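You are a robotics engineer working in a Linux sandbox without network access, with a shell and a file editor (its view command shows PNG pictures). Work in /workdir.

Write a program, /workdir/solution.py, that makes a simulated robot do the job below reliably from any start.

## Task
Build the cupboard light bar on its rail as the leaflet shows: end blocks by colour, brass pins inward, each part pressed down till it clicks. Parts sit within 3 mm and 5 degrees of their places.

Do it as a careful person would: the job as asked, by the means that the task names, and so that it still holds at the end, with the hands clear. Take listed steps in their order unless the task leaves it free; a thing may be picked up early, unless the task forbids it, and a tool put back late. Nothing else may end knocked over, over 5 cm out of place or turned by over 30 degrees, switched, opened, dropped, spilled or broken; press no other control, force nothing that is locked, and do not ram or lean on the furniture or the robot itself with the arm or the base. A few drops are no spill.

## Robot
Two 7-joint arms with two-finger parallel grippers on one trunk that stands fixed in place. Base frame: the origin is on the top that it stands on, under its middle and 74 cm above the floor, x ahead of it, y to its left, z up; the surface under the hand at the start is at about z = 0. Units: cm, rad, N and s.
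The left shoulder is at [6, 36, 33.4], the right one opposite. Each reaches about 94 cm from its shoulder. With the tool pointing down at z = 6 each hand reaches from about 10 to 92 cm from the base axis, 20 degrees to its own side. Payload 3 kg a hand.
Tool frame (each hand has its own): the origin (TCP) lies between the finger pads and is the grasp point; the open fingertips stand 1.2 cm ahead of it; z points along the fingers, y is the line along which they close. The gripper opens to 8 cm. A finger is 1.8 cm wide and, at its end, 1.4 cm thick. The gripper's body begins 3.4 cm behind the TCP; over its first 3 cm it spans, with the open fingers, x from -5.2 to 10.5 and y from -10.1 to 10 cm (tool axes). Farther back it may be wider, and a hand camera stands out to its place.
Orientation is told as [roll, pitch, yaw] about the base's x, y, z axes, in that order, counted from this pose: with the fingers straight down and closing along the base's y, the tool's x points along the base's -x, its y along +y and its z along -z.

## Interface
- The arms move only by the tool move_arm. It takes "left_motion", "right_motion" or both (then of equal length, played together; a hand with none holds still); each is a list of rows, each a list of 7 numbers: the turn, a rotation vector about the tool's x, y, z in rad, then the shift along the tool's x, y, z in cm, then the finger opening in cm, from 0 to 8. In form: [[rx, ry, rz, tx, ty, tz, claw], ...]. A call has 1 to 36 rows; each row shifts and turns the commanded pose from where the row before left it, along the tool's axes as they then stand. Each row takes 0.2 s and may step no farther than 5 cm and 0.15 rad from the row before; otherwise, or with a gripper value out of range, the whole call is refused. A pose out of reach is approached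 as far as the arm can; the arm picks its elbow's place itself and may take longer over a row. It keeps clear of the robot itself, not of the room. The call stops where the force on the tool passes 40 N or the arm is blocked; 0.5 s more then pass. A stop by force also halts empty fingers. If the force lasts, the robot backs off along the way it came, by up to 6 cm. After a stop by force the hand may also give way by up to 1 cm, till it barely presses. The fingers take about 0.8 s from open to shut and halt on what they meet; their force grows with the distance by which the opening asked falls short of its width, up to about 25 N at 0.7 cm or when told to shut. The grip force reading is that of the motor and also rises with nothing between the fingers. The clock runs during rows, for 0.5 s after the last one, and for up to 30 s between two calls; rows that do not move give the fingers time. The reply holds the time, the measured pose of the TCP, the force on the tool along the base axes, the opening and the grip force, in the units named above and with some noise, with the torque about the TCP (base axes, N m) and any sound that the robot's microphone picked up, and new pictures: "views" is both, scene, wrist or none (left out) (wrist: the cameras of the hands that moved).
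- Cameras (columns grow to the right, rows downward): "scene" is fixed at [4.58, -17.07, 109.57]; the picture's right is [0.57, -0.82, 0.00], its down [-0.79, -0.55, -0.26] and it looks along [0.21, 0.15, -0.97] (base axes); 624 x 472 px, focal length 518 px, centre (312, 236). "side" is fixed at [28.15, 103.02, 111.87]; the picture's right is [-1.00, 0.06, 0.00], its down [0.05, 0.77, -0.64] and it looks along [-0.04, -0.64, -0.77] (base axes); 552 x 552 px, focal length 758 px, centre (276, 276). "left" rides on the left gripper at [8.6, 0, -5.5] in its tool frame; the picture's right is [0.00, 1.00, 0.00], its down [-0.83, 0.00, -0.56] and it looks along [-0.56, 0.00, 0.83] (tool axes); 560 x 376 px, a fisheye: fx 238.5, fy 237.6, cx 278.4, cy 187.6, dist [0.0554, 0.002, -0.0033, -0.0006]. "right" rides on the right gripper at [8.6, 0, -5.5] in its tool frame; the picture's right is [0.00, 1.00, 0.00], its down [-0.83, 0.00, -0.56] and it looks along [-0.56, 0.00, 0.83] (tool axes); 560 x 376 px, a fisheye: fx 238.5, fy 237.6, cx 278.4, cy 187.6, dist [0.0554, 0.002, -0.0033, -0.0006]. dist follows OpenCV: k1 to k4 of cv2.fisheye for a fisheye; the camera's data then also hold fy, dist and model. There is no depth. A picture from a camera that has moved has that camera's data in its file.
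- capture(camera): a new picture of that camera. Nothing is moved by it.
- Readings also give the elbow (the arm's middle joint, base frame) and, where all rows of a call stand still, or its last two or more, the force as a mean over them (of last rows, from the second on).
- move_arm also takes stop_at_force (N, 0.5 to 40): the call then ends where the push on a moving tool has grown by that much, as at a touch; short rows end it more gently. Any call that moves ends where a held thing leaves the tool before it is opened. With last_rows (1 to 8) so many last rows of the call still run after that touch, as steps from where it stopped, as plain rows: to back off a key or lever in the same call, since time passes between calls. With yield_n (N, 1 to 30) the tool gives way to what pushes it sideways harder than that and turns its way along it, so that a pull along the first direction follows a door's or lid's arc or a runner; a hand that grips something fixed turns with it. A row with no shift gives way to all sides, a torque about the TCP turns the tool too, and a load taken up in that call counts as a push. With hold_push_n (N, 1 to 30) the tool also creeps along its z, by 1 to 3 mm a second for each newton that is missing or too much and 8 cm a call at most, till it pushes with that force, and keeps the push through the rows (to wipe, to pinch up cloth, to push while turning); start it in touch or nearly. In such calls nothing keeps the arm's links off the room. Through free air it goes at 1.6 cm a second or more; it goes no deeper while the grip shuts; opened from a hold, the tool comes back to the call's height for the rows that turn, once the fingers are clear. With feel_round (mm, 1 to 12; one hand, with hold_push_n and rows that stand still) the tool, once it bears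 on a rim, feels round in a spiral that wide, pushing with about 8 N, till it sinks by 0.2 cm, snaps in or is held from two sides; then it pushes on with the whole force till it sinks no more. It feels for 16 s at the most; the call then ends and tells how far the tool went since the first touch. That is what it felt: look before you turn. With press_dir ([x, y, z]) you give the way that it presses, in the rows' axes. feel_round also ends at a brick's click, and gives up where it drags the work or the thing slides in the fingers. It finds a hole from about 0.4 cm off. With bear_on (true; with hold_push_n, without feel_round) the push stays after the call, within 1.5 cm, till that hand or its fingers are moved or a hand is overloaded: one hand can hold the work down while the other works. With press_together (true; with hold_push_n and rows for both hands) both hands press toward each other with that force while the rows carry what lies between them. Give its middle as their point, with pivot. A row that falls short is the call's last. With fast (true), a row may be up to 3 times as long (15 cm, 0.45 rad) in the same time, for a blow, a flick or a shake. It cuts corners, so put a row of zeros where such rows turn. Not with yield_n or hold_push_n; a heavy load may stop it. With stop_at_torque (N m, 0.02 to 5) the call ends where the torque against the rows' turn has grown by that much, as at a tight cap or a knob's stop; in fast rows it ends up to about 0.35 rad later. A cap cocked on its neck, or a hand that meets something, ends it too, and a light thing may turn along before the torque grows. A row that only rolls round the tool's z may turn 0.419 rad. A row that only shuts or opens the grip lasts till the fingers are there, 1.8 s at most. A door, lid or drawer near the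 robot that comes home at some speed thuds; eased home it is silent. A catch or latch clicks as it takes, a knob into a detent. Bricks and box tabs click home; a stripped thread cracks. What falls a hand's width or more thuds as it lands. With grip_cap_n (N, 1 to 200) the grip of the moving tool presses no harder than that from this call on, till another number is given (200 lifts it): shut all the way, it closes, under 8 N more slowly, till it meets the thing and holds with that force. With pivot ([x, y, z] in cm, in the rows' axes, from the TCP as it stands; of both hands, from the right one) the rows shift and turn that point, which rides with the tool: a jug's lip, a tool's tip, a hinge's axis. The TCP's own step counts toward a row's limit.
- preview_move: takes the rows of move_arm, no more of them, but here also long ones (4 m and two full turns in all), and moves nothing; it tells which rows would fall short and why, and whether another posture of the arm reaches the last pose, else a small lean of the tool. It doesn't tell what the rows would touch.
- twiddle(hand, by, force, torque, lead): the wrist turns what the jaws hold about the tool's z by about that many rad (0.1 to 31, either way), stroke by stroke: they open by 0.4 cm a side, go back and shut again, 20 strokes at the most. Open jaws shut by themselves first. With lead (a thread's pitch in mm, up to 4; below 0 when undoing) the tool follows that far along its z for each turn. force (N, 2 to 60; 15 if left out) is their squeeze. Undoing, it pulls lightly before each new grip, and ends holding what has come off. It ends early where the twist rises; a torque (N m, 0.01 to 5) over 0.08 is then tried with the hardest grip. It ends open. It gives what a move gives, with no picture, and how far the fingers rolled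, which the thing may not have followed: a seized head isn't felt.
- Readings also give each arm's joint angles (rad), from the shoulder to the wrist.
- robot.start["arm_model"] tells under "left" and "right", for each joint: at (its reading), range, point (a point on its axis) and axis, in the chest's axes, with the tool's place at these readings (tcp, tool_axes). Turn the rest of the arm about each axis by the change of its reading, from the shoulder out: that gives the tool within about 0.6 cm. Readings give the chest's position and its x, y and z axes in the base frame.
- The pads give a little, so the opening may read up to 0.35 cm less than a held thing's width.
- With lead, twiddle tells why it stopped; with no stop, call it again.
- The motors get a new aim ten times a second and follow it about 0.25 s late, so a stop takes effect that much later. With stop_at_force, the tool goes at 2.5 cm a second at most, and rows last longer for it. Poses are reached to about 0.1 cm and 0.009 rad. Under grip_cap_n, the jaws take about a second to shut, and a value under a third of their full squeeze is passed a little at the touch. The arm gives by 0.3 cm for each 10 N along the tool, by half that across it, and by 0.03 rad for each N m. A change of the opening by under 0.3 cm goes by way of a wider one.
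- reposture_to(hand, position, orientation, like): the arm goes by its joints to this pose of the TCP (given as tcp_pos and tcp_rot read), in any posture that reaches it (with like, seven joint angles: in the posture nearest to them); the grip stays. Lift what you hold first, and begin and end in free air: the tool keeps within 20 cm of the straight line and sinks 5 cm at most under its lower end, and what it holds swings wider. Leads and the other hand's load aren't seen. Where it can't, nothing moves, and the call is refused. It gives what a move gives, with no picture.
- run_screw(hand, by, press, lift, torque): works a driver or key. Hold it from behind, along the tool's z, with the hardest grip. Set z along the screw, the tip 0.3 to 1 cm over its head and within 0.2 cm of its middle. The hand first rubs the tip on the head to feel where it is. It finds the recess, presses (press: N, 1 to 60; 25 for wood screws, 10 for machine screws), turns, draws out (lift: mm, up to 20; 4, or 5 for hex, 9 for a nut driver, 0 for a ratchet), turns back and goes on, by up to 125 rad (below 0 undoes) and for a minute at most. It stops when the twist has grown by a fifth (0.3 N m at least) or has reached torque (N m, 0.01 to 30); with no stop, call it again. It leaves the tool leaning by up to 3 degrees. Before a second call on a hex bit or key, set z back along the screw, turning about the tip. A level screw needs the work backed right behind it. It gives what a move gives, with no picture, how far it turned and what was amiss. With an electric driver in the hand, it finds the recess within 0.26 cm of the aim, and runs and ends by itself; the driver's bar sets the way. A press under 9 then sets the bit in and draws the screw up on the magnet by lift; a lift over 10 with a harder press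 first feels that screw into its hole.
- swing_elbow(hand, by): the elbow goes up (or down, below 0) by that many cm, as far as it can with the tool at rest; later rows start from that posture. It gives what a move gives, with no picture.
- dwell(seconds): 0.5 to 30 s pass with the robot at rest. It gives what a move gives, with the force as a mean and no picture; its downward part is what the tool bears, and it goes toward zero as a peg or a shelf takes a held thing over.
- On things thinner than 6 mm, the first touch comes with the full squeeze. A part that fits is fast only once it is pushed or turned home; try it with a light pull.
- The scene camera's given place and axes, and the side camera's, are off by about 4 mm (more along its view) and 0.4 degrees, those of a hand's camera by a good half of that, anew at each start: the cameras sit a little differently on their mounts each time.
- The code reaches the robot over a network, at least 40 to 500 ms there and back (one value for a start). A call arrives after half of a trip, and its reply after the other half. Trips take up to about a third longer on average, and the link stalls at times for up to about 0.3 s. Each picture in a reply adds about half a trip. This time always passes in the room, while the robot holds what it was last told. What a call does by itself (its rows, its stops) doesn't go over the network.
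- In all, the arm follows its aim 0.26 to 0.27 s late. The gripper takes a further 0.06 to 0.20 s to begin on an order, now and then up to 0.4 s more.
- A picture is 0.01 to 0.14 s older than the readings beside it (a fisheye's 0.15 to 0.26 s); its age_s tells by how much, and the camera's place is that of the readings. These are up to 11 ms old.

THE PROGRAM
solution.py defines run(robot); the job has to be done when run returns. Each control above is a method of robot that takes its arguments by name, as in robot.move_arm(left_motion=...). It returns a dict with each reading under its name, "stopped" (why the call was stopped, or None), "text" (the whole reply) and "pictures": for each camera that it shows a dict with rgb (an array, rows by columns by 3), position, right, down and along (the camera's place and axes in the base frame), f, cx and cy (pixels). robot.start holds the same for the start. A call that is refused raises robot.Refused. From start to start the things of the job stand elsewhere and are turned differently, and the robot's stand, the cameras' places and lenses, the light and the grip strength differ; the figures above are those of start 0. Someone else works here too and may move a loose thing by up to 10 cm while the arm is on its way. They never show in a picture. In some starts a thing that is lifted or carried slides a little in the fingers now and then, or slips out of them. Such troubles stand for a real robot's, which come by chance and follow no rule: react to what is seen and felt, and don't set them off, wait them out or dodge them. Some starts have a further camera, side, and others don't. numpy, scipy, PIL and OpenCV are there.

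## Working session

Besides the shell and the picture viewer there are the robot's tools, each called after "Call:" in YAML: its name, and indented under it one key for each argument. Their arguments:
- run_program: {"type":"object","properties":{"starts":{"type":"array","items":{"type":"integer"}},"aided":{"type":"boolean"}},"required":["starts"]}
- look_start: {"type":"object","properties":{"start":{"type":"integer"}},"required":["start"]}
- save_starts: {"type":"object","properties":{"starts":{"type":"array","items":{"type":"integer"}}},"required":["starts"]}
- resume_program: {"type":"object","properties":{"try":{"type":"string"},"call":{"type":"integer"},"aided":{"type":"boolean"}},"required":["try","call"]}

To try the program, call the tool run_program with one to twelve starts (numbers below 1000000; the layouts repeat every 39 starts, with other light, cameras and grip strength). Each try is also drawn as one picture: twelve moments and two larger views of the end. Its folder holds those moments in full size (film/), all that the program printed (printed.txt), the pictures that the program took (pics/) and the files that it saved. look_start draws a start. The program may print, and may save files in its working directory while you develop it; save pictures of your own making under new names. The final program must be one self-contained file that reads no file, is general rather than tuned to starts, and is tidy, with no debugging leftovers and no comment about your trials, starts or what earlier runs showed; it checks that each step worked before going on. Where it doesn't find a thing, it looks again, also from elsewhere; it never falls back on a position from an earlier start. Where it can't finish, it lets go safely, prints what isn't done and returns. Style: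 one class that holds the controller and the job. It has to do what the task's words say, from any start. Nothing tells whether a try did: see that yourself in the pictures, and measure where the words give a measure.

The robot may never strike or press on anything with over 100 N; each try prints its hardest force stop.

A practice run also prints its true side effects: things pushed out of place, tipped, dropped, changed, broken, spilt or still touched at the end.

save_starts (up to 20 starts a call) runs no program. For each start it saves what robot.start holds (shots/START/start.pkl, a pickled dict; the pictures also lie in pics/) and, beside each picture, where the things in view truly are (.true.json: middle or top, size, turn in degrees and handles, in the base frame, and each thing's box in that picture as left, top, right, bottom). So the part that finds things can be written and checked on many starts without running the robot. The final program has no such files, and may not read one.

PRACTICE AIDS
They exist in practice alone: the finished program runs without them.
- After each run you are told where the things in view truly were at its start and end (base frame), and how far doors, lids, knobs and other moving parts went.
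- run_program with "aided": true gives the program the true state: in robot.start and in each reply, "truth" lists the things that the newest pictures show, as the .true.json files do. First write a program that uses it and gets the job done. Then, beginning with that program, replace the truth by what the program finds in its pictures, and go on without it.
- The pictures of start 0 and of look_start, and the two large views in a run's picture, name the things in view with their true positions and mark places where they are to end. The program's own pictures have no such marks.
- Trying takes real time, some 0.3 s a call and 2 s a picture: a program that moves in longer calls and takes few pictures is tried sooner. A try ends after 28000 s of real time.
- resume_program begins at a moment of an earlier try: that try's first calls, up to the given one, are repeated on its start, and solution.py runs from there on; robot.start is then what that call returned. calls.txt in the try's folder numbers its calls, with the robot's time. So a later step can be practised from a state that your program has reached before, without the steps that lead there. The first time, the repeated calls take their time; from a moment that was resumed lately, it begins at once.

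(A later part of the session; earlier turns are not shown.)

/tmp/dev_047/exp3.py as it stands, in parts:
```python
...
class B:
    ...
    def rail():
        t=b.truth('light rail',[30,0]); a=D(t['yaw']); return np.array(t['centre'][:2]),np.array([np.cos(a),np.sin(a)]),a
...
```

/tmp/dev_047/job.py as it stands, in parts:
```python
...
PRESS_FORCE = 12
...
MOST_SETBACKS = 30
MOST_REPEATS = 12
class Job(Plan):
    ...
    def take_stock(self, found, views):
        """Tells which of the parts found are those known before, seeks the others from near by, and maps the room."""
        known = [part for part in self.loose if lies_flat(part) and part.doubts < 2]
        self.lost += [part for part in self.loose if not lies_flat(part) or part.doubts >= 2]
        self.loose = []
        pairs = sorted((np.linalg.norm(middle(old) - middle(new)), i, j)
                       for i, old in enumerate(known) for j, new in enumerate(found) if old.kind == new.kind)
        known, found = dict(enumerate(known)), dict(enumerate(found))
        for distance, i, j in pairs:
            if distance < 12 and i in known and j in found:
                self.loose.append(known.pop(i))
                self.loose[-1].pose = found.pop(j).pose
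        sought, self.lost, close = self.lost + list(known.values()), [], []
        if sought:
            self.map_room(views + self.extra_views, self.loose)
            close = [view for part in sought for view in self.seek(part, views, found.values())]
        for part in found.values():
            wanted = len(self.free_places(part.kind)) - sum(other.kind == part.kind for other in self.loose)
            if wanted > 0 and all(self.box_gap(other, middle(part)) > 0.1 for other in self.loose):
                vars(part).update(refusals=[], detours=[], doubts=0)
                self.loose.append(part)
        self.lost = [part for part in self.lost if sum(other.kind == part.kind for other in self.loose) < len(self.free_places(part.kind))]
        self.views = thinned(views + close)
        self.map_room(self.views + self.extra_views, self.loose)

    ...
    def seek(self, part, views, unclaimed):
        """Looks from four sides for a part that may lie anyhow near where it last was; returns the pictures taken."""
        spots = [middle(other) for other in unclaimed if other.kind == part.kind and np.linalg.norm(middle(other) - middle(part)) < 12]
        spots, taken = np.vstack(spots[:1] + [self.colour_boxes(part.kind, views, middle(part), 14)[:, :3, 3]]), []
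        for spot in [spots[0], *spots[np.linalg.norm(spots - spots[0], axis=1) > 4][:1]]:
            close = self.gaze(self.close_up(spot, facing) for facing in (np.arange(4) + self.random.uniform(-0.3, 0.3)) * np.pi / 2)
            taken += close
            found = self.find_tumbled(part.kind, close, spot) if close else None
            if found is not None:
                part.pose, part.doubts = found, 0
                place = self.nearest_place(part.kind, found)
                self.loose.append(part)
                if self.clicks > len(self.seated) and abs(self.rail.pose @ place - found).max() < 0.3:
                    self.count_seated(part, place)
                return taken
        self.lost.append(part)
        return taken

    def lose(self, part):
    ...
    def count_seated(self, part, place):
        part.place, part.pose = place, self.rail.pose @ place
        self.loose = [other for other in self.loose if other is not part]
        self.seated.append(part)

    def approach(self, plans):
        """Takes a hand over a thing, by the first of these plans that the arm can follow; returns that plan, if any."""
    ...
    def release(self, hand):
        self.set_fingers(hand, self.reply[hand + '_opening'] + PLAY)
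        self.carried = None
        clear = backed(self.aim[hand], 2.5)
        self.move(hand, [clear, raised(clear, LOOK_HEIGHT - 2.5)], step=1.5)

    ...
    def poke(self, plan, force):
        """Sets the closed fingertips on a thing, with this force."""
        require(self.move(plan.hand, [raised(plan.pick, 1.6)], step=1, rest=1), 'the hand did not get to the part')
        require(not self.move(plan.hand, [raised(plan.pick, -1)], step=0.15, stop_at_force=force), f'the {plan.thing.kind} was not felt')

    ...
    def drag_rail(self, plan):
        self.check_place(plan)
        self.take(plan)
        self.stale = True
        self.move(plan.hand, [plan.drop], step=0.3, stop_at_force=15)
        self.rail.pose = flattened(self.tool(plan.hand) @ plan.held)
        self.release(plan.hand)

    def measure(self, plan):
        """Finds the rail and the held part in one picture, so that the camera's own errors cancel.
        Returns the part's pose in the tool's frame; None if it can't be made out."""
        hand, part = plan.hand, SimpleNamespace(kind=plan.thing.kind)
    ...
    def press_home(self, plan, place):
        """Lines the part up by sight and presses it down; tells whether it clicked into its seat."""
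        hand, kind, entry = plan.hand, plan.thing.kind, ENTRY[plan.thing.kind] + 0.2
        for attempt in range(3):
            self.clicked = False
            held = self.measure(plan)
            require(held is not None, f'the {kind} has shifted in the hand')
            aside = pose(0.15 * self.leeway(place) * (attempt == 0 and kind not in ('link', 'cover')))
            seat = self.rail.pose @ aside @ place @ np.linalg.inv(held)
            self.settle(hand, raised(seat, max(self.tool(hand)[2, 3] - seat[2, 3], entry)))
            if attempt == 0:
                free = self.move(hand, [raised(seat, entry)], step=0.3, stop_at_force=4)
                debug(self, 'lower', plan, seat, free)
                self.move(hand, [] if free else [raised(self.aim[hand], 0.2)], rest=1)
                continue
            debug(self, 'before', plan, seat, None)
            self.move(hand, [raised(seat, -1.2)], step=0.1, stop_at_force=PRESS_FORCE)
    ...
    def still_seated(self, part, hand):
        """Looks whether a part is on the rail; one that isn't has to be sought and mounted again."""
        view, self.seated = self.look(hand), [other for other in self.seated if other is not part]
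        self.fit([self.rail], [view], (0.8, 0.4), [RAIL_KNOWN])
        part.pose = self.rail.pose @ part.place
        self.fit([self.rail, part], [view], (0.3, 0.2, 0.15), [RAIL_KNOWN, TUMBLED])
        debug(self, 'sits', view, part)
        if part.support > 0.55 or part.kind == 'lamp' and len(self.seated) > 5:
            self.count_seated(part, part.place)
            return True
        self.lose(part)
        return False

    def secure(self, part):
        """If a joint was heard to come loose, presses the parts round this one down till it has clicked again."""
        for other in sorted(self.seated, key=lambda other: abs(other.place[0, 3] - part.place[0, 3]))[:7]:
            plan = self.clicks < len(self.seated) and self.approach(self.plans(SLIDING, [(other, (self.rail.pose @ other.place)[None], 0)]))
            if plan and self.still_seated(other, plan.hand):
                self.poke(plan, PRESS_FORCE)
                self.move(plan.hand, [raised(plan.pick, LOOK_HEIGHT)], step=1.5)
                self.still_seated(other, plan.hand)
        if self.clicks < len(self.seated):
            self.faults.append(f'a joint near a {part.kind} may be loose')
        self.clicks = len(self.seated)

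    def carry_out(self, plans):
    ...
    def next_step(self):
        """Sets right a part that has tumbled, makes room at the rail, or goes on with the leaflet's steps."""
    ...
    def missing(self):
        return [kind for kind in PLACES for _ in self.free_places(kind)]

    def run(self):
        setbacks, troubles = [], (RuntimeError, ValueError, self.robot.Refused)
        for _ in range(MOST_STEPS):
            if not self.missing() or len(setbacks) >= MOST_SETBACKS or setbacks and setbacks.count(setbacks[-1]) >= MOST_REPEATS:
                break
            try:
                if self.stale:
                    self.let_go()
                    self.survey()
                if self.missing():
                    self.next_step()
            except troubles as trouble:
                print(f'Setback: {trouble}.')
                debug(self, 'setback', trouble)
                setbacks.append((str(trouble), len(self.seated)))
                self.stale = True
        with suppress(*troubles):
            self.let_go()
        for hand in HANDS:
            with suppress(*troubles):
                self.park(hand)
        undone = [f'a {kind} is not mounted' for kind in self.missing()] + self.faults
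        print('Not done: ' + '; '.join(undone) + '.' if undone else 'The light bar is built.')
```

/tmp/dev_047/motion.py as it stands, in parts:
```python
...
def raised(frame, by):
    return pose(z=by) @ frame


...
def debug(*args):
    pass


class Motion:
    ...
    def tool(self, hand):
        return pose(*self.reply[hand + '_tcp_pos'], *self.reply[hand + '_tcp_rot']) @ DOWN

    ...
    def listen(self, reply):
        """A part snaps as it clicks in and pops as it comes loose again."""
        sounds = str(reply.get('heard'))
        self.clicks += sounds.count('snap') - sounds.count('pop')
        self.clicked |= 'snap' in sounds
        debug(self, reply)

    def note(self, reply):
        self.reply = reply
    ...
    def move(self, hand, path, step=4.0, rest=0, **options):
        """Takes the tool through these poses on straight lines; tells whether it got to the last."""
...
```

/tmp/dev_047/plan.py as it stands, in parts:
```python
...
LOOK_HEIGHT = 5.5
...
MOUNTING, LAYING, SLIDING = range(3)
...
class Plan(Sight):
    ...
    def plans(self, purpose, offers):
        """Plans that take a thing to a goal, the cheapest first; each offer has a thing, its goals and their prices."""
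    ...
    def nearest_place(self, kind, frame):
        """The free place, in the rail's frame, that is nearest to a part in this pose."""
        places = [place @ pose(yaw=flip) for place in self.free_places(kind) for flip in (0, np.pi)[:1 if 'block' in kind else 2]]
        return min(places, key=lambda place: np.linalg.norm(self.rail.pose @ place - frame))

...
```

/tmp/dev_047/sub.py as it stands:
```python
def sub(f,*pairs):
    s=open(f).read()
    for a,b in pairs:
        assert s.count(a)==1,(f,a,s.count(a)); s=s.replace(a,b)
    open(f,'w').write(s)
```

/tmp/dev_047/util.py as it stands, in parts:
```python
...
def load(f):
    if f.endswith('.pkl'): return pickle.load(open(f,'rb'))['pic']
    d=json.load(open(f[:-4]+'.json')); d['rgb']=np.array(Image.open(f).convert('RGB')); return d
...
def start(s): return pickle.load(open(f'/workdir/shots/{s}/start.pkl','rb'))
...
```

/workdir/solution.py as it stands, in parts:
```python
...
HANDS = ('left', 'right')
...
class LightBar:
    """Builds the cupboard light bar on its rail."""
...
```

```bash
cd /workdir/dev; cat plan.py
```

```text
from sight import *
#--
GRIP_DEPTH = {'cover': 1.3, 'rail': 1.0}
PLAY = 0.9
CARRY_HEIGHT = 4.1
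LOOK_HEIGHT = 5.5
PITCHES = (0, 0.25, -0.2, 0.5, 0.7, -0.38, 0.85, 0.93, 1.0, -0.55, -0.68)
# Leaning farther than this, a fingertip bears on its smooth edge and drags poorly.
SKID_PITCH = 0.9
ROLLS = (0, 0.15, -0.15, 0.3, -0.3, 0.45, -0.45, 0.62, -0.62)
# The price of a part's coming to rest on its +x, +y, +z, -x, -y or -z face.
RESTING = (14, 12, 26, 14, 12, 0)
LONGEST_SLIDE = 14
LONGEST_RAIL_SHIFT = 4.5
MOUNTING, LAYING, SLIDING = range(3)


def shortfall(gap, least, wanted):
    """The price of a clearance: nothing from the wanted one up, endless below the least."""
    return np.where(gap < least, np.inf, 6 * (np.maximum(0, wanted - gap) / (wanted - least)) ** 2)


def leaning(pitch, roll, yaw):
    """A tool that points down but for these turns; the pitch is about the line along which the fingers close."""
    return pose(roll=roll, yaw=yaw) @ pose(pitch=pitch) @ DOWN


def lean_of(tool):
    return Rotation.from_matrix((tool @ DOWN)[:3, :3]).as_euler('yxz')


def fingertips(tools, openings):
    """The outer corners of the fingertips."""
    corners = np.array(list(product((-0.9, 0.9), (-1, 1), (1.2,))))
    return apply(tools, corners + np.multiply.outer(np.asarray(openings) / 2 + 0.4, corners * (0, 1, 0)))


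class Plan(Sight):
    def __init__(self, robot):
        super().__init__(robot)
        self.shunned = []
        self.snags = []

    def corners(self, kind):
        return np.array([corner for box in self.shapes[kind][1] for corner in product(*np.transpose(box))])

    def pinches(self, thing, awkward):
        """Ways to take a thing as it lies: the tool's poses, the openings to come with, the least widths and the prices."""
        half, axes = np.multiply(SIZE[thing.kind], (1, 1, 0.5)), thing.pose[:3, :3].T
        corners, ways = apply(thing.pose, self.corners(thing.kind)), []
        free = awkward and thing is not self.rail
        pitches, rolls = (PITCHES[:9], ROLLS[:3 if lies_flat(thing) else 7]) if free else (PITCHES[:4], ROLLS[:1])
        flip, slide, pitch, roll = np.array(list(product((0, np.pi), (0, 1, -1, 2, -2)[:5 if awkward else 3], pitches, rolls))).T
        for across in range(3) if free else (1,):
            if half[across] < 3.6 and abs(axes[across, 2]) < 0.87:
                along, up = sorted(np.delete(range(3), across), key=lambda axis: abs(axes[axis, 2]))
                yaw = np.arctan2(-axes[across, 0], axes[across, 1]) + flip
                tools = leaning(pitch, roll, yaw)
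                closing = tools[:, :3, 1]
                low, high = (closing @ corners.T).min(1), (closing @ corners.T).max(1)
                opening = high - low + 2 * BEVEL + PLAY
                spot = middle(thing) + np.outer(slide * min(0.3 * half[along], 5), axes[along])
                edge = spot[:, 2] + half[up] * abs(axes[up, 2]) - half[across] * abs(axes[across, 2])
                tips = edge - GRIP_DEPTH.get(thing.kind, 0.8) - abs(roll) * (opening + 1.4)
                spot[:, 2] = np.maximum(tips, 0.2) - fingertips(tools, opening)[..., 2].min(1)
                aside = ((low + high) / 2 - (spot * closing).sum(1)) / np.cos(roll) ** 2
                tools[:, :3, 3] = spot + aside[:, None] * closing * (1, 1, 0)
                askew = np.arccos(np.minimum(abs(closing @ axes[across]), 1))
                price = 1.2 * abs(slide) + 7 * abs(pitch) + 15 * abs(roll) + 15 * askew + 2 * (across == 0)
                width = np.full(len(tools), 2 * (half[across] if lies_flat(thing) else half.min()))
                ways.append([column[opening <= 8] for column in (tools, opening, width, price)])
        return [np.concatenate(column) for column in zip(*ways)]

    def pokes(self, thing):
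        """Like pinches, for setting the closed fingertips on top of a thing."""
        length, width, height = SIZE[thing.kind]
        for turns, rolls in ((24, ROLLS[:1]), (60, ROLLS[:7])):
            yaw, along, across, pitch, roll = np.array(list(product(
                np.arange(turns) * 2 * np.pi / turns, (0, 1, -1), (0, 1, -1)[:3 if lies_flat(thing) else 1], PITCHES, rolls))).T
            tools = leaning(pitch, roll, heading(thing.pose) + yaw)
            tips = np.einsum('nij,nj->ni', tools[:, :3, :3], np.c_[-0.9 * np.sign(pitch), -1.3 * np.sign(roll), 0 * yaw + 1.2])
            spots = apply(thing.pose, np.c_[along * length / 2, across * (width - 0.48 * height), 0 * yaw + height / 2])
            tools[:, :3, 3] = spots + (0, 0, abs(thing.pose[2, 1:3]) @ (width, height / 2)) - tips
            batches = np.array_split(tools, len(rolls))
            clear = np.isfinite(np.concatenate([self.stance_cost(batch, 0, self.things(thing)) for batch in batches]))
            if (clear & (pitch < SKID_PITCH)).sum() > 40:
                break
        price = 3 * abs(along) + 3 * abs(across) + 6 * abs(pitch) + 12 * np.sqrt(abs(roll)) + 18 * (pitch > SKID_PITCH)
        return [column[clear] for column in (tools, 0 * yaw, 0 * yaw, price)]

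    def landings(self, kind, grips, openings):
        """For each grip, the part's best pose above a spot of the table at which to let go, so that it gets
        onto its foot or nearer to that, and the price."""
        pitch, roll = np.array(list(product(PITCHES[:9], ROLLS))).T
        tools = leaning(pitch, roll, 0)
        frames = tools @ np.linalg.inv(grips)[:, None]
        length, width, height = SIZE[kind]
        weight = height * (0.65 if kind == 'cover' else 0.5)
        faces = (length, width, height - weight, length, width, weight)
        toward = np.maximum(0, np.dstack([-frames[..., 2, :3], frames[..., 2, :3]]) / faces) ** 6
        centres, radii = self.hand_balls(tools, 0)
        hand = np.minimum((centres[:, 8:, 2] - radii[8:]).min(1) - 0.8, fingertips(tools, openings[:, None])[..., 2].min(-1) - 0.15)
        part = apply(frames, self.corners(kind))[..., 2].min(-1) - BEVEL
        price = toward @ RESTING / toward.sum(-1) + 10 * np.arccos(np.clip(frames[..., 2, 2], -1, 1)) + 8 * np.maximum(0, part - hand)
        price += 5 * abs(roll) + 4 * abs(pitch)
        best = np.arange(len(grips)), price.argmin(1)
        frames = pose(z=-np.minimum(part, hand)[best], yaw=-heading(frames[best])) @ frames[best]
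        frames[:, :2, 3] = -frames[:, :2, 2] * height / 2
        return frames, price[best] - price.min()

    def stance_cost(self, tools, openings, things):
        """The price of the room that the hand has in these poses, among these things and all that stands about."""
        centres, radii = self.hand_balls(tools, openings)
        room, body = self.hand_gaps(tools, openings)
        gap = np.full(room.shape, 9.)
        for thing in things:
            near = self.box_gap(thing, tools[..., :3, 3]) < 15
            gap[near] = np.minimum(gap[near], (self.box_gap(thing, centres[near]) - radii - 0.4 * (np.arange(len(radii)) >= 8)).min(-1))
        table = (centres[..., 8:, 2] - radii[8:]).min(-1)
        return shortfall(room, 0.3, 3) + shortfall(body, 0.1, 2) + shortfall(gap, -0.1, 0.6) + shortfall(table, 0.4, 1.5)

    def posture_cost(self, hand, q):
        room, body = self.gaps(hand, q, 4, with_hand=False)
        return self.strain(hand, q) + shortfall(room, 0.2, 2) + shortfall(body, -0.3, 1.5)

    def reach_cost(self, hand, tools):
        q, good = self.postures(hand, tools)
        cost = np.where(good, self.posture_cost(hand, q), np.inf).reshape(len(tools), -1).min(1)
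        return cost + np.maximum(0, -tools[:, 1, 3] * SIDE[hand] - 8) / 20

    def blind_cost(self, tools):
        """Along a bare stretch of the rail the camera finds nothing to measure from."""
        marks = np.array([-23, 23] + [part.place[0, 3] for part in self.seated])
        camera = (np.linalg.inv(self.rail.pose) @ tools @ np.r_[CAMERA, 1])[..., 0]
        return 5.0 * (abs(camera[..., None] - marks).min(-1) > 5)

    def pairings(self, hand, thing, goals, prices, purpose):
        """Grips and goals for a thing, priced by the two ends of the way alone."""
        poked = purpose == SLIDING and thing is not self.rail
        picks, openings, widths, cost = self.pokes(thing) if poked else self.pinches(thing, purpose != MOUNTING)
        grips = np.linalg.inv(thing.pose) @ picks
        tilts, price = self.landings(thing.kind, grips, openings) if purpose == LAYING else (np.tile(np.eye(4), (len(grips), 1, 1)), 0)
        cost = cost + price + self.stance_cost(picks, openings, self.things(thing))
        cost += sum(6 * (np.linalg.norm(picks - pick, axis=(1, 2)) < 2) for other, pick in self.shunned if other == hand)
        tips = fingertips(picks, openings)[:, :, None]
        cost += sum(5 * (np.linalg.norm(tips - snag, axis=-1) < 1.5).any((1, 2)) for snag in self.snags)
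        chosen = varied(cost, picks, 200, 0.3)
        cost[chosen] += self.reach_cost(hand, picks[chosen]) if len(chosen) else 0
        around = [other for other in (self.loose if purpose == MOUNTING else self.things()) if other is not thing]
        for index in chosen[varied(cost[chosen], picks[chosen], 14, 1.5)]:
            drops = goals @ tilts[index] @ grips[index]
            total = cost[index] + prices + np.linalg.norm((drops - picks[index])[:, :2, 3], axis=-1) / 30 + 0.7 * (hand != self.busy)
            total += self.stance_cost(drops, openings[index], around) + (self.blind_cost(drops) if purpose == MOUNTING else 0)
            if poked:
                total[np.isinf(self.stance_cost(np.linspace(picks[index], drops, 10), 0, around)).any(0)] = np.inf
            for goal in varied(total, drops, 6, 2 * poked):
                yield SimpleNamespace(cost=total[goal], purpose=purpose, hand=hand, thing=thing, pick=picks[index], drop=drops[goal],
                                      held=np.linalg.inv(grips[index]), opening=openings[index], width=widths[index])

    def routes(self, plan):
        """The plan with its best way from the pick to the drop, once for either sense of the turn."""
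        along = np.linspace(0, 1, 28)
        start, goal = plan.pick @ plan.held, plan.drop @ plan.held
        line = start[:3, 3] + along[:, None] * (goal - start)[:3, 3]
        slid = plan.purpose == SLIDING
        bulge, delay, extra = np.array([(0, 0, 0.)] if slid else list(product((0, 3, -3, 7, -7, 13), (0, 0.25), (0, 7)))).T[..., None]
        swell = np.minimum(1, 5 * np.minimum(along, 1 - along))
        turn = wrap(lean_of(plan.drop) - lean_of(plan.pick))
        for change in (turn, turn - (0, 0, 2 * np.pi * np.sign(turn[2]))):
            if abs(change[2]) > (1 if slid else 5):
                continue
            frames = leaning(*np.moveaxis(lean_of(plan.pick) + ramp(along, delay, 1 - delay)[..., None] * change, -1, 0)) @ plan.held
            frames[..., :3, 3] = 0
            lowest = apply(frames, outline(plan.thing.kind))[..., 2].min(-1)
            frames = pose(line[:, 0] + bulge * swell, line[:, 1], line[:, 2] if slid else CARRY_HEIGHT - lowest + extra * swell) @ frames
            tools = frames @ np.linalg.inv(plan.held)
            room, body = (gap.min(-1) for gap in self.hand_gaps(tools, plan.opening))
            if not slid:
                room = np.minimum(room, self.room_gap(apply(frames, outline(plan.thing.kind))).min((1, 2)))
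            aside = apply(np.linalg.inv(self.rail.pose), frames[..., :3, 3])[..., 1]
            over_rail = (abs(aside) < 4).mean(1) * np.linalg.norm(line[-1] - line[0])
            cost = shortfall(room, 0.3, 2.5) + shortfall(body, 0.1, 1.5) + (abs(bulge) / 10 + extra / 2 + delay / 2)[:, 0] + over_rail / 10
            if slid:
                cost += self.stance_cost(tools[0, ::3], plan.opening, self.things(plan.thing)).max() / 2
            if np.isfinite(cost.min()):
                yield SimpleNamespace(**{**vars(plan), 'route': tools[cost.argmin()], 'cost': plan.cost + cost.min() + abs(change[2]) / 3})

    def with_postures(self, hand, plans):
        """Completes plans by the posture in which the arm best follows their way; drops those that it can't follow."""
        paths = np.array([[*raised(plan.pick, np.linspace(LOOK_HEIGHT, 0, 4)), *plan.route, plan.drop] for plan in plans])
        starts, costs = [], []
        for sense in (1, -1):
            q, good = self.postures(hand, paths[:, ::sense][:, 0])
            start, cost = np.zeros_like(q), np.full(len(q), np.inf)
            if good.any():
                track, followed = self.follow(hand, q[good], np.repeat(paths[:, ::sense], len(POSTURES), 0)[good])
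                start[good], cost[good] = track[:, ::sense][:, 0], np.where(followed, self.posture_cost(hand, track).max(1), np.inf)
            starts.append(start.reshape(len(plans), -1, 7))
            costs.append(cost.reshape(len(plans), -1))
        for plan, start, cost in zip(plans, np.hstack(starts), np.hstack(costs)):
            if np.isfinite(cost.min()):
                plan.posture, plan.cost = start[cost.argmin()], plan.cost + cost.min() - plan.reach
                yield plan

    def plans(self, purpose, offers):
        """Plans that take a thing to a goal, the cheapest first; each offer has a thing, its goals and their prices."""
        queue, ready = [], []
        for hand in HANDS:
            pairings = sorted((plan for offer in offers for plan in self.pairings(hand, *offer, purpose)), key=lambda plan: plan.cost)[:120]
            for plan, reach in zip(pairings, self.reach_cost(hand, np.array([plan.drop for plan in pairings])) if pairings else ()):
                plan.reach, plan.cost = reach / 2, plan.cost + reach
                queue += [plan] * bool(np.isfinite(reach))
        queue = sorted(queue, key=lambda plan: plan.cost)[:96]
        while queue:
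            batch, queue = [routed for plan in queue[:12] for routed in self.routes(plan)], queue[12:]
            for hand in {plan.hand for plan in batch}:
                ready += self.with_postures(hand, [plan for plan in batch if plan.hand == hand])
            ready.sort(key=lambda plan: plan.cost)
            while ready and (not queue or ready[0].cost < queue[0].cost + 3):
                yield ready.pop(0)

    def free_places(self, kind):
        places = [pose(u, 0, z, yaw=yaw) for u, z, yaw in PLACES[kind]]
        return [place for place in places if not any(part.kind == kind and abs(part.place[0, 3] - place[0, 3]) < 1 for part in self.seated)]

    def nearest_place(self, kind, frame):
        """The free place, in the rail's frame, that is nearest to a part in this pose."""
        places = [place @ pose(yaw=flip) for place in self.free_places(kind) for flip in (0, np.pi)[:1 if 'block' in kind else 2]]
        return min(places, key=lambda place: np.linalg.norm(self.rail.pose @ place - frame))

    def leeway(self, place):
        """The way along the rail (1, -1 or 0) in which a part that comes down between the lamps has no neighbour."""
        apart = np.array([place[0, 3] - part.place[0, 3] for part in self.seated if part.kind == 'lamp'])
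        return np.sign(apart[(abs(apart) > 6) & (abs(apart) < 11)]).sum()

    def best_places(self, part):
        """The free places in which this part has least often failed to click, either way round where that is allowed."""
        places = self.free_places(part.kind)
        tries = [part.refusals.count(round(place[0, 3])) for place in places]
        return np.array([place @ pose(yaw=flip) for place, count in zip(places, tries) if count == min(tries)
                         for flip in (0, np.pi)[:1 if 'block' in part.kind else 2]])

    def mounting_plans(self, parts):
        offers = []
        for part in parts:
            places = self.best_places(part)
            prices = np.array([2.0 * (part.kind == 'lamp' and not self.leeway(place)) for place in places])
            offers.append((part, self.rail.pose @ places, prices))
        return self.plans(MOUNTING, offers)

    def onward(self, plan):
        """The plan that takes a held part on to the next place worth trying; None if this arm can't."""
        hand, options = plan.hand, []
        for drop in self.rail.pose @ self.best_places(plan.thing) @ np.linalg.inv(plan.held):
            cost = self.stance_cost(drop[None], plan.opening, [other for other in self.loose if other is not plan.thing])[0]
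            for option in self.routes(SimpleNamespace(**{**vars(plan), 'pick': self.aim[hand], 'drop': drop, 'cost': cost})):
                track, followed = self.follow(hand, self.joints(hand)[None], np.array([*option.route, drop]))
                option.cost += self.posture_cost(hand, track).max() if followed[0] else np.inf
                options.append(option)
        best = min(options, key=lambda option: option.cost, default=None)
        return best if best and best.cost < 14 and self.can_follow(hand, [*best.route, best.drop]) else None

    def crowding(self, frames):
        """The price of lying near the arms' bases, where the elbows are cramped."""
        return sum(np.maximum(0, 32 - np.linalg.norm(frames[:, :2, 3] - arm.points[0, :2], axis=1)) / 3 for arm in self.arms.values())

    def laying_plans(self, parts, rail):
        """Plans that lay a part on a free spot of the table, clear of the rail also in this pose, where it is easy to take."""
        kind = parts[0].kind
        x, y, yaw = np.meshgrid(np.arange(14, self.wall - 15, 2.), self.rail.pose[1, 3] + np.arange(-36, 37, 2.), np.arange(8) * np.pi / 4)
        spots = pose(x.ravel(), y.ravel(), yaw=yaw.ravel())
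        rims = apply(spots, outline(kind) * (1, 1, 0) + (0, 0, 0.6))
        gaps = np.min([self.box_gap(thing, rims) for thing in self.things() + [rail]] + [self.room_gap(rims) - 1], (0, 2))
        spots, gaps = spots[gaps > 2.3], gaps[gaps > 2.3]
        prices = np.minimum(self.stance_cost(spots[:, None] @ pose(z=2, yaw=np.array([0, np.pi])) @ DOWN, 5, self.things()), 8).sum(1)
        targets = np.array([(rail.pose @ place)[:2, 3] for place in self.free_places(kind)])
        prices += self.crowding(spots) + np.linalg.norm(spots[:, None, :2, 3] - targets, axis=-1).min(1) / 10
        prices += 0 if lies_flat(parts[0]) else 2 * np.maximum(0, 5 - gaps)
        best = cheapest(prices, 120)
        return self.plans(LAYING, [(part, spots[best], prices[best]) for part in parts])

    def tolls(self, part, shifts):
        """The price, for each cm, of sliding a part through these shifts from where it lies; it may push loose parts along."""
        rims = apply(shifts @ part.pose, outline(part.kind))
        firm = np.min([self.box_gap(self.rail, rims), self.room_gap(rims), self.body_gap(rims)], (0, -1))
        loose = np.min([self.box_gap(other, rims) for other in self.loose if other is not part] + [self.body_gap(rims)], (0, -1))
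        free = firm > min(firm[len(firm) // 2, len(firm) // 2], 0.5) - 0.05
        return np.where(free, 0.15 + ramp(loose, 0.8, 0), 1e3)

    def taking_cost(self, part, shifts, tolls):
        """The price of taking a part after it has been slid by these shifts."""
        picks, openings, _, price = self.pinches(part, not lies_flat(part))
        easy = cheapest(price, 30)
        tools = shifts[:, None] @ picks[easy]
        cost = np.vstack([self.stance_cost(batch, openings[easy], self.things(part)) for batch in np.array_split(tools, 8)])
        cost += price[easy] - price.min()
        tools, cost = tools[np.arange(len(tools)), cost.argmin(1)], cost.min(1)
        chosen = cheapest(cost + tolls, 150)
        reach = np.full(len(cost), np.inf)
        reach[chosen] = np.min([self.reach_cost(hand, tools[chosen]) for hand in HANDS], 0) if len(chosen) else 0
        return np.minimum(cost + reach, 30) / 2 + self.crowding(shifts @ part.pose) / 2

    def sliding_plans(self, parts):
        """Plans that slide a part under the closed fingertips along the best way to where it can be taken."""
        cells = np.indices((2 * LONGEST_SLIDE + 1,) * 2) - LONGEST_SLIDE
        shifts, far, offers = pose(*cells), np.hypot(*cells), []
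        lines = np.linspace(0, cells, 2 * LONGEST_SLIDE, axis=1).round().astype(int) + LONGEST_SLIDE
        for part in parts:
            tolls = self.tolls(part, shifts)
            ahead, straight = np.full(tolls.shape, np.inf), tolls[tuple(lines)].mean(0) * far
            ahead[tolls < 9] = self.taking_cost(part, shifts[tolls < 9], far[tolls < 9] / 2)
            later = ahead + 4
            for _ in range(2 * LONGEST_SLIDE):
                later = np.minimum(later, ndimage.minimum_filter(later, 3) + 1.5 * tolls)
            goals = shifts @ part.pose
            cost = np.minimum(ahead, later) + straight
            cost += sum(15 * (np.linalg.norm((goals - old)[..., :2, 3], axis=-1) < 2) for old in part.detours)
            chosen = (straight < 20) & (far > 1.2) & ((cells.sum(0) % 2 == 0) | (far < 3))
            if chosen.any():
                offers.append((part, goals[chosen], cost[chosen] + (9 if lies_flat(part) else 34)))
        return self.plans(SLIDING, offers)

    def rail_cost(self, frames):
        """For poses of the rail, the price of the room that the hand has at the tightest of the places still free."""
        grips = pose(z=2, yaw=np.array([0, np.pi])) @ DOWN
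        places = np.array([place for kind in PLACES for place in self.free_places(kind)])
        room, body = self.hand_gaps(frames[:, None, None] @ places[:, None] @ grips, 4)
        tight = (np.maximum(0, 2 - room) + np.maximum(0, 2 - body)).min(2).max(1)
        rims = apply(frames, outline('rail'))
        return tight + 3 * np.maximum(0, 1.5 - np.minimum(self.room_gap(rims), self.body_gap(rims)).min(1))

    def better_rail_pose(self):
        """Where to draw the rail to if it lies too near the robot or the clutter for the hand; None if it lies well."""
        now = self.rail_cost(self.rail.pose[None])[0]
        if now < 1.2:
            return None
        shifts = np.array(list(product(np.arange(-4.4, 4.5, 0.8), np.arange(-3, 3.1, 1.5), np.arange(-0.3, 0.31, 0.05))))
        shifts = shifts[np.hypot(*shifts[:, :2].T) < LONGEST_RAIL_SHIFT]
        frames = pose(*(self.rail.pose[:2, 3] + shifts[:, :2]).T, yaw=heading(self.rail.pose) + shifts[:, 2])
        cost = self.rail_cost(frames) + np.hypot(*shifts[:, :2].T) / 15 + abs(shifts[:, 2])
        return frames[cost.argmin()] if cost.min() < now - 0.4 else None
```

```bash
cd /workdir/dev; cat > ed.py <<'EOF'
from sub import sub
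sub('motion.py',
("""        self.clicked = False

    def read_arm""", """        self.clicked = False
        self.pop_spot = np.zeros(3)
        self.pressed_again = set()

    def read_arm"""),
("""        self.clicked |= 'snap' in sounds
""", """        self.clicked |= 'snap' in sounds
        if 'pop' in sounds:
            self.pop_spot, self.pressed_again = self.tool(self.busy or 'left')[:3, 3], set()
"""))
sub('job.py',
("vars(part).update(refusals=[], detours=[], doubts=0)", "vars(part).update(place=None, refusals=[], detours=[], doubts=0)"),
("""                part.pose, part.doubts = found, 0
                place = self.nearest_place(part.kind, found)
                self.loose.append(part)
                if self.clicks > len(self.seated) and abs(self.rail.pose @ place - found).max() < 0.3:
                    self.count_seated(part, place)
                return taken
        self.lost.append(part)
        return taken
""", """                place, clicked = self.nearest_place(part.kind, found), part.place is not None or self.clicks > len(self.seated)
                part.pose, part.place, part.doubts = found, None, 0
                self.loose.append(part)
                if clicked and abs(self.rail.pose @ place - found).max() < 0.3:
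                    self.count_seated(part, place)
                return taken
        part.doubts += 1
        if part.place is not None and part.doubts > 2:
            self.count_seated(part, part.place)
        else:
            self.lost.append(part)
        return taken
"""),
('''        """Looks from four sides for a part that may lie anyhow near where it last was; returns the pictures taken."""''',
 '''        """Looks from four sides for a part that may lie anyhow near where it last was; returns the pictures taken.
        One that had clicked in and turns up nowhere else is hidden in its seat."""'''),
("""                self.release(plan.hand)
                debug(self, 'seated', plan)
                return self.secure(part)
""", """                self.release(plan.hand)
                debug(self, 'seated', plan)
                self.clicks = min(self.clicks, len(self.seated))
                return
"""),
("""        if part.support > 0.55 or part.kind == 'lamp' and len(self.seated) > 5:
""", """        linked = any(other.kind == 'link' and abs(other.place[0, 3] - part.place[0, 3]) < 6 for other in self.seated)
        if part.support > 0.55 or linked and part.kind != 'cover':
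"""),
('''        """Looks whether a part is on the rail; one that isn't has to be sought and mounted again."""''',
 '''        """Looks whether a part is on the rail, unless a link holds it down; one that isn't has to be sought and mounted again."""'''),
('''    def secure(self, part):
        """If a joint was heard to come loose, presses the parts round this one down till it has clicked again."""
        for other in sorted(self.seated, key=lambda other: abs(other.place[0, 3] - part.place[0, 3]))[:7]:
            plan = self.clicks < len(self.seated) and self.approach(self.plans(SLIDING, [(other, (self.rail.pose @ other.place)[None], 0)]))
            if plan and self.still_seated(other, plan.hand):
                self.poke(plan, PRESS_FORCE)
                self.move(plan.hand, [raised(plan.pick, LOOK_HEIGHT)], step=1.5)
                self.still_seated(other, plan.hand)
        if self.clicks < len(self.seated):
            self.faults.append(f'a joint near a {part.kind} may be loose')
        self.clicks = len(self.seated)
''', '''    def joint_loose(self):
        return self.clicks < len(self.seated)

    def secure(self):
        """Presses down the parts round the spot where a joint was heard to come loose, till it has clicked again."""
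        for part in sorted(self.seated, key=lambda part: np.linalg.norm((self.rail.pose @ part.place)[:2, 3] - self.pop_spot[:2])):
            if self.joint_loose() and id(part) not in self.pressed_again:
                self.pressed_again.add(id(part))
                plan = self.approach(self.plans(SLIDING, [(part, (self.rail.pose @ part.place)[None], 0)]))
                if plan and self.still_seated(part, plan.hand):
                    self.poke(plan, PRESS_FORCE)
                    self.move(plan.hand, [raised(plan.pick, LOOK_HEIGHT)], step=1.5)
                    self.still_seated(part, plan.hand)
        if self.joint_loose():
            self.faults.append('a joint came loose and did not click again')
        self.clicks = len(self.seated)
'''),
("""            if not self.missing() or len(setbacks) >= MOST_SETBACKS or setbacks and setbacks.count(setbacks[-1]) >= MOST_REPEATS:
                break
""", """            hopeless = len(setbacks) >= MOST_SETBACKS or setbacks and setbacks.count(setbacks[-1]) >= MOST_REPEATS
            if hopeless or not (self.missing() or self.joint_loose()):
                break
"""),
("""                if self.missing():
                    self.next_step()
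""", """                if self.joint_loose():
                    self.secure()
                elif self.missing():
                    self.next_step()
"""),
("""        undone = [f'a {kind} is not mounted' for kind in self.missing()] + self.faults
""", """        undone = [f'a {kind} is not mounted' for kind in self.missing()] + self.faults + ['a joint is loose'] * self.joint_loose()
"""))
EOF
python ed.py; grep -n "def things" -A8 sight.py; cat /workdir/runs/048_start1016/calls.txt | awk '$0 ~ /75[0-9]\./' | head -12 | cut -c1-160; head -3 /workdir/runs/048_start1016/calls.txt | cut -c1-200
```

```text
383:    def things(self, but=None):
384-        """All that is known to lie on the table or to sit on the rail."""
385-        for part in self.seated:
386-            part.pose = self.rail.pose @ part.place
387-        return [thing for thing in self.loose + [self.rail] + self.seated if thing is not but]
388-
389-    def model(self, thing):
390-        """Edges and boxes of a thing; the rail's include the parts that sit on it."""
391-        edges, boxes = self.shapes[thing.kind]
496 751.3 s move_arm
497 752.1 s move_arm
498 752.1 s capture
499 753.2 s reposture_to
500 757.9 s move_arm
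501 759.1 s move_arm
1 2.3 s reposture_to
2 4.6 s reposture_to
3 4.7 s capture
```

```bash
cd /workdir/dev; grep " 80[2-6]\.[0-9] s" /workdir/runs/048_start1016/calls.txt; cat > sits.py <<'EOF'


def run(robot):
    d = _pk.load(open('/workdir/runs/048_start1016/053_sits.pkl', 'rb'))
    robot.start['arm_model'] = d['start']['arm_model']
    m = LightBar(robot); vars(m).update(d['state']); m.busy = min(HANDS, key=lambda h: m.tool(h)[2, 3])
    for part in m.loose: part.place = None
    m.count_seated(d['thing'], d['thing'].place)
    m.clicks, m.pop_spot = len(m.seated) - 1, np.array([29.7, 1.0, 2.8])
    m.run()
EOF
python build.py sits.py; python -c "import ast;ast.parse(open('/workdir/solution.py').read())"
```

```text
528 802.1 s move_arm
529 803.2 s move_arm
530 804.8 s move_arm
1876 lines
```

Call:
resume_program:
  try: "048_start1016"
  call: 530

```text
start 1016: the program ran to its end; ended at 968 s after 108 calls; force stops 0; side effects: none; picture: runs/049_start1016/film.png
truly, at the start (base frame, cm): light rail middle [29.9, 6.3, 0.6], turned -90.0 degrees; lamp module middle [58.1, 35.9, 1.1], turned 149.0 degrees; lamp module middle [21.2, 4.4, 1.1], turned -85.0 degrees; lamp module middle [38.4, 1.6, 1.1], turned -87.0 degrees; lamp module middle [39.5, -12.8, 1.1], turned -66.0 degrees; power block middle [40.3, 32.0, 1.1], turned -99.0 degrees; sensor block middle [40.8, -24.5, 1.1], turned 64.0 degrees; link piece middle [33.2, 36.1, 0.7], turned -148.0 degrees; link piece middle [35.6, 17.4, 0.7], turned 129.0 degrees; link piece middle [45.4, -12.4, 0.7], turned -93.0 degrees; link piece middle [45.9, -17.6, 0.7], turned -82.0 degrees; link piece middle [36.6, 23.6, 0.7], turned 83.0 degrees; opal cover middle [42.0,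 23.1, 1.2], turned -88.0 degrees; opal cover middle [45.8, 9.2, 1.2], turned -118.0 degrees; opal cover middle [43.5, 0.0, 1.2], turned -90.0 degrees; opal cover middle [10.5, 5.7, 1.2], turned -165.0 degrees
truly, at the end (base frame, cm): light rail middle [29.8, 6.0, 0.6], turned -90.0 degrees; lamp module middle [29.8, 11.0, 1.6], turned -90.0 degrees; lamp module middle [29.8, 1.0, 1.6], turned -90.0 degrees; lamp module middle [29.7, 21.0, 1.6], turned -90.0 degrees; lamp module middle [29.9, -9.0, 1.6], turned -90.0 degrees; power block middle [29.7, 28.1, 1.6], turned -90.0 degrees; sensor block middle [29.9, -16.1, 1.6], turned -90.0 degrees; link piece middle [29.8, 6.0, 2.6], turned 90.0 degrees; link piece middle [29.8, 16.0, 2.6], turned 90.0 degrees; link piece middle [29.9, -14.0, 2.6], turned -90.0 degrees; link piece middle [29.8, -4.0, 2.6], turned -90.0 degrees; link piece middle [29.7, 26.0, 2.6], turned 90.0 degrees; opal cover middle [29.7, 21.0, 1.7], turned -90.0 degrees; opal cover middle [29.8, 11.0, 1.7], turned -90.0 degrees; opal cover middle [29.8, 1.0, 1.7], turned -90.0 degrees; opal cover middle [29.9, -9.0, 1.7], turned -90.0 degrees
The light bar is built.
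```

```bash
cd /workdir/dev; cut -c1-200 /workdir/runs/049_start1016/log.txt | grep -v "^  meas\|^  pre\|^  before"; python build.py
```

```text
854 survey #1 views 14 loose 2 lost 0 seated 13 wall 74.5 rail [29.62  5.98] -89.8 sup 0.78 goal False cpu 7
854 SLIDE lamp [29.6  1. ] -> [29.6  1.   0.5] up [-0.  0.  1.] -> [-0.  0.  1.] right cost 0.0 grip [-0.   0.   2.6] [0. 0.] [0. 0.] q [ 1.   0.2  0.   2.6 -0.   0.3  1.5]
  869 sits #2 lamp 5.0 sup 0.97 ev 74 [-0.01  0.01  0.02] rail 0.75
  876 sits #3 lamp 5.0 sup 0.97 ev 74 [-0.01 -0.01 -0.02] rail 0.75
876 SLIDE link [29.6  6. ] -> [29.6  6.   1.9] up [ 0. -0.  1.] -> [ 0. -0.  1.] right cost 0.7 grip [ 0.  -0.   2.6] [0. 0.] [0. 0.] q [ 1.1  0.2  0.   2.5 -0.   0.4 -0.3]
  883 sits #4 link 0.0 sup 0.96 ev 37 [ 0.05 -0.04  0.13] rail 0.81
  888 heard snap
  890 sits #5 link 0.0 sup 0.97 ev 38 [ 0.07 -0.03  0.11] rail 0.84
890 MOUNT cover [43.4 -0.1] -> [29.8  1.   0.5]  right cost 5.8 grip [ 0.  -0.   2.2] [0. 0.] [0. 0.] q [ 0.8  0.4 -0.   2.3  0.   0.4 -0.8]
  921 heard snap
  923 SEATED cover 14 
923 MOUNT cover [45.7  9.2] -> [29.7 10.9  0.5]  right cost 10.8 grip [-1.  -0.   2.4] [0.25 0.  ] [ 0.25 -0.  ] q [ 0.4  0.5  0.4  2.2 -0.5  0.2 -3.1]
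  957 heard snap
  960 SEATED cover 15 
1866 lines
```

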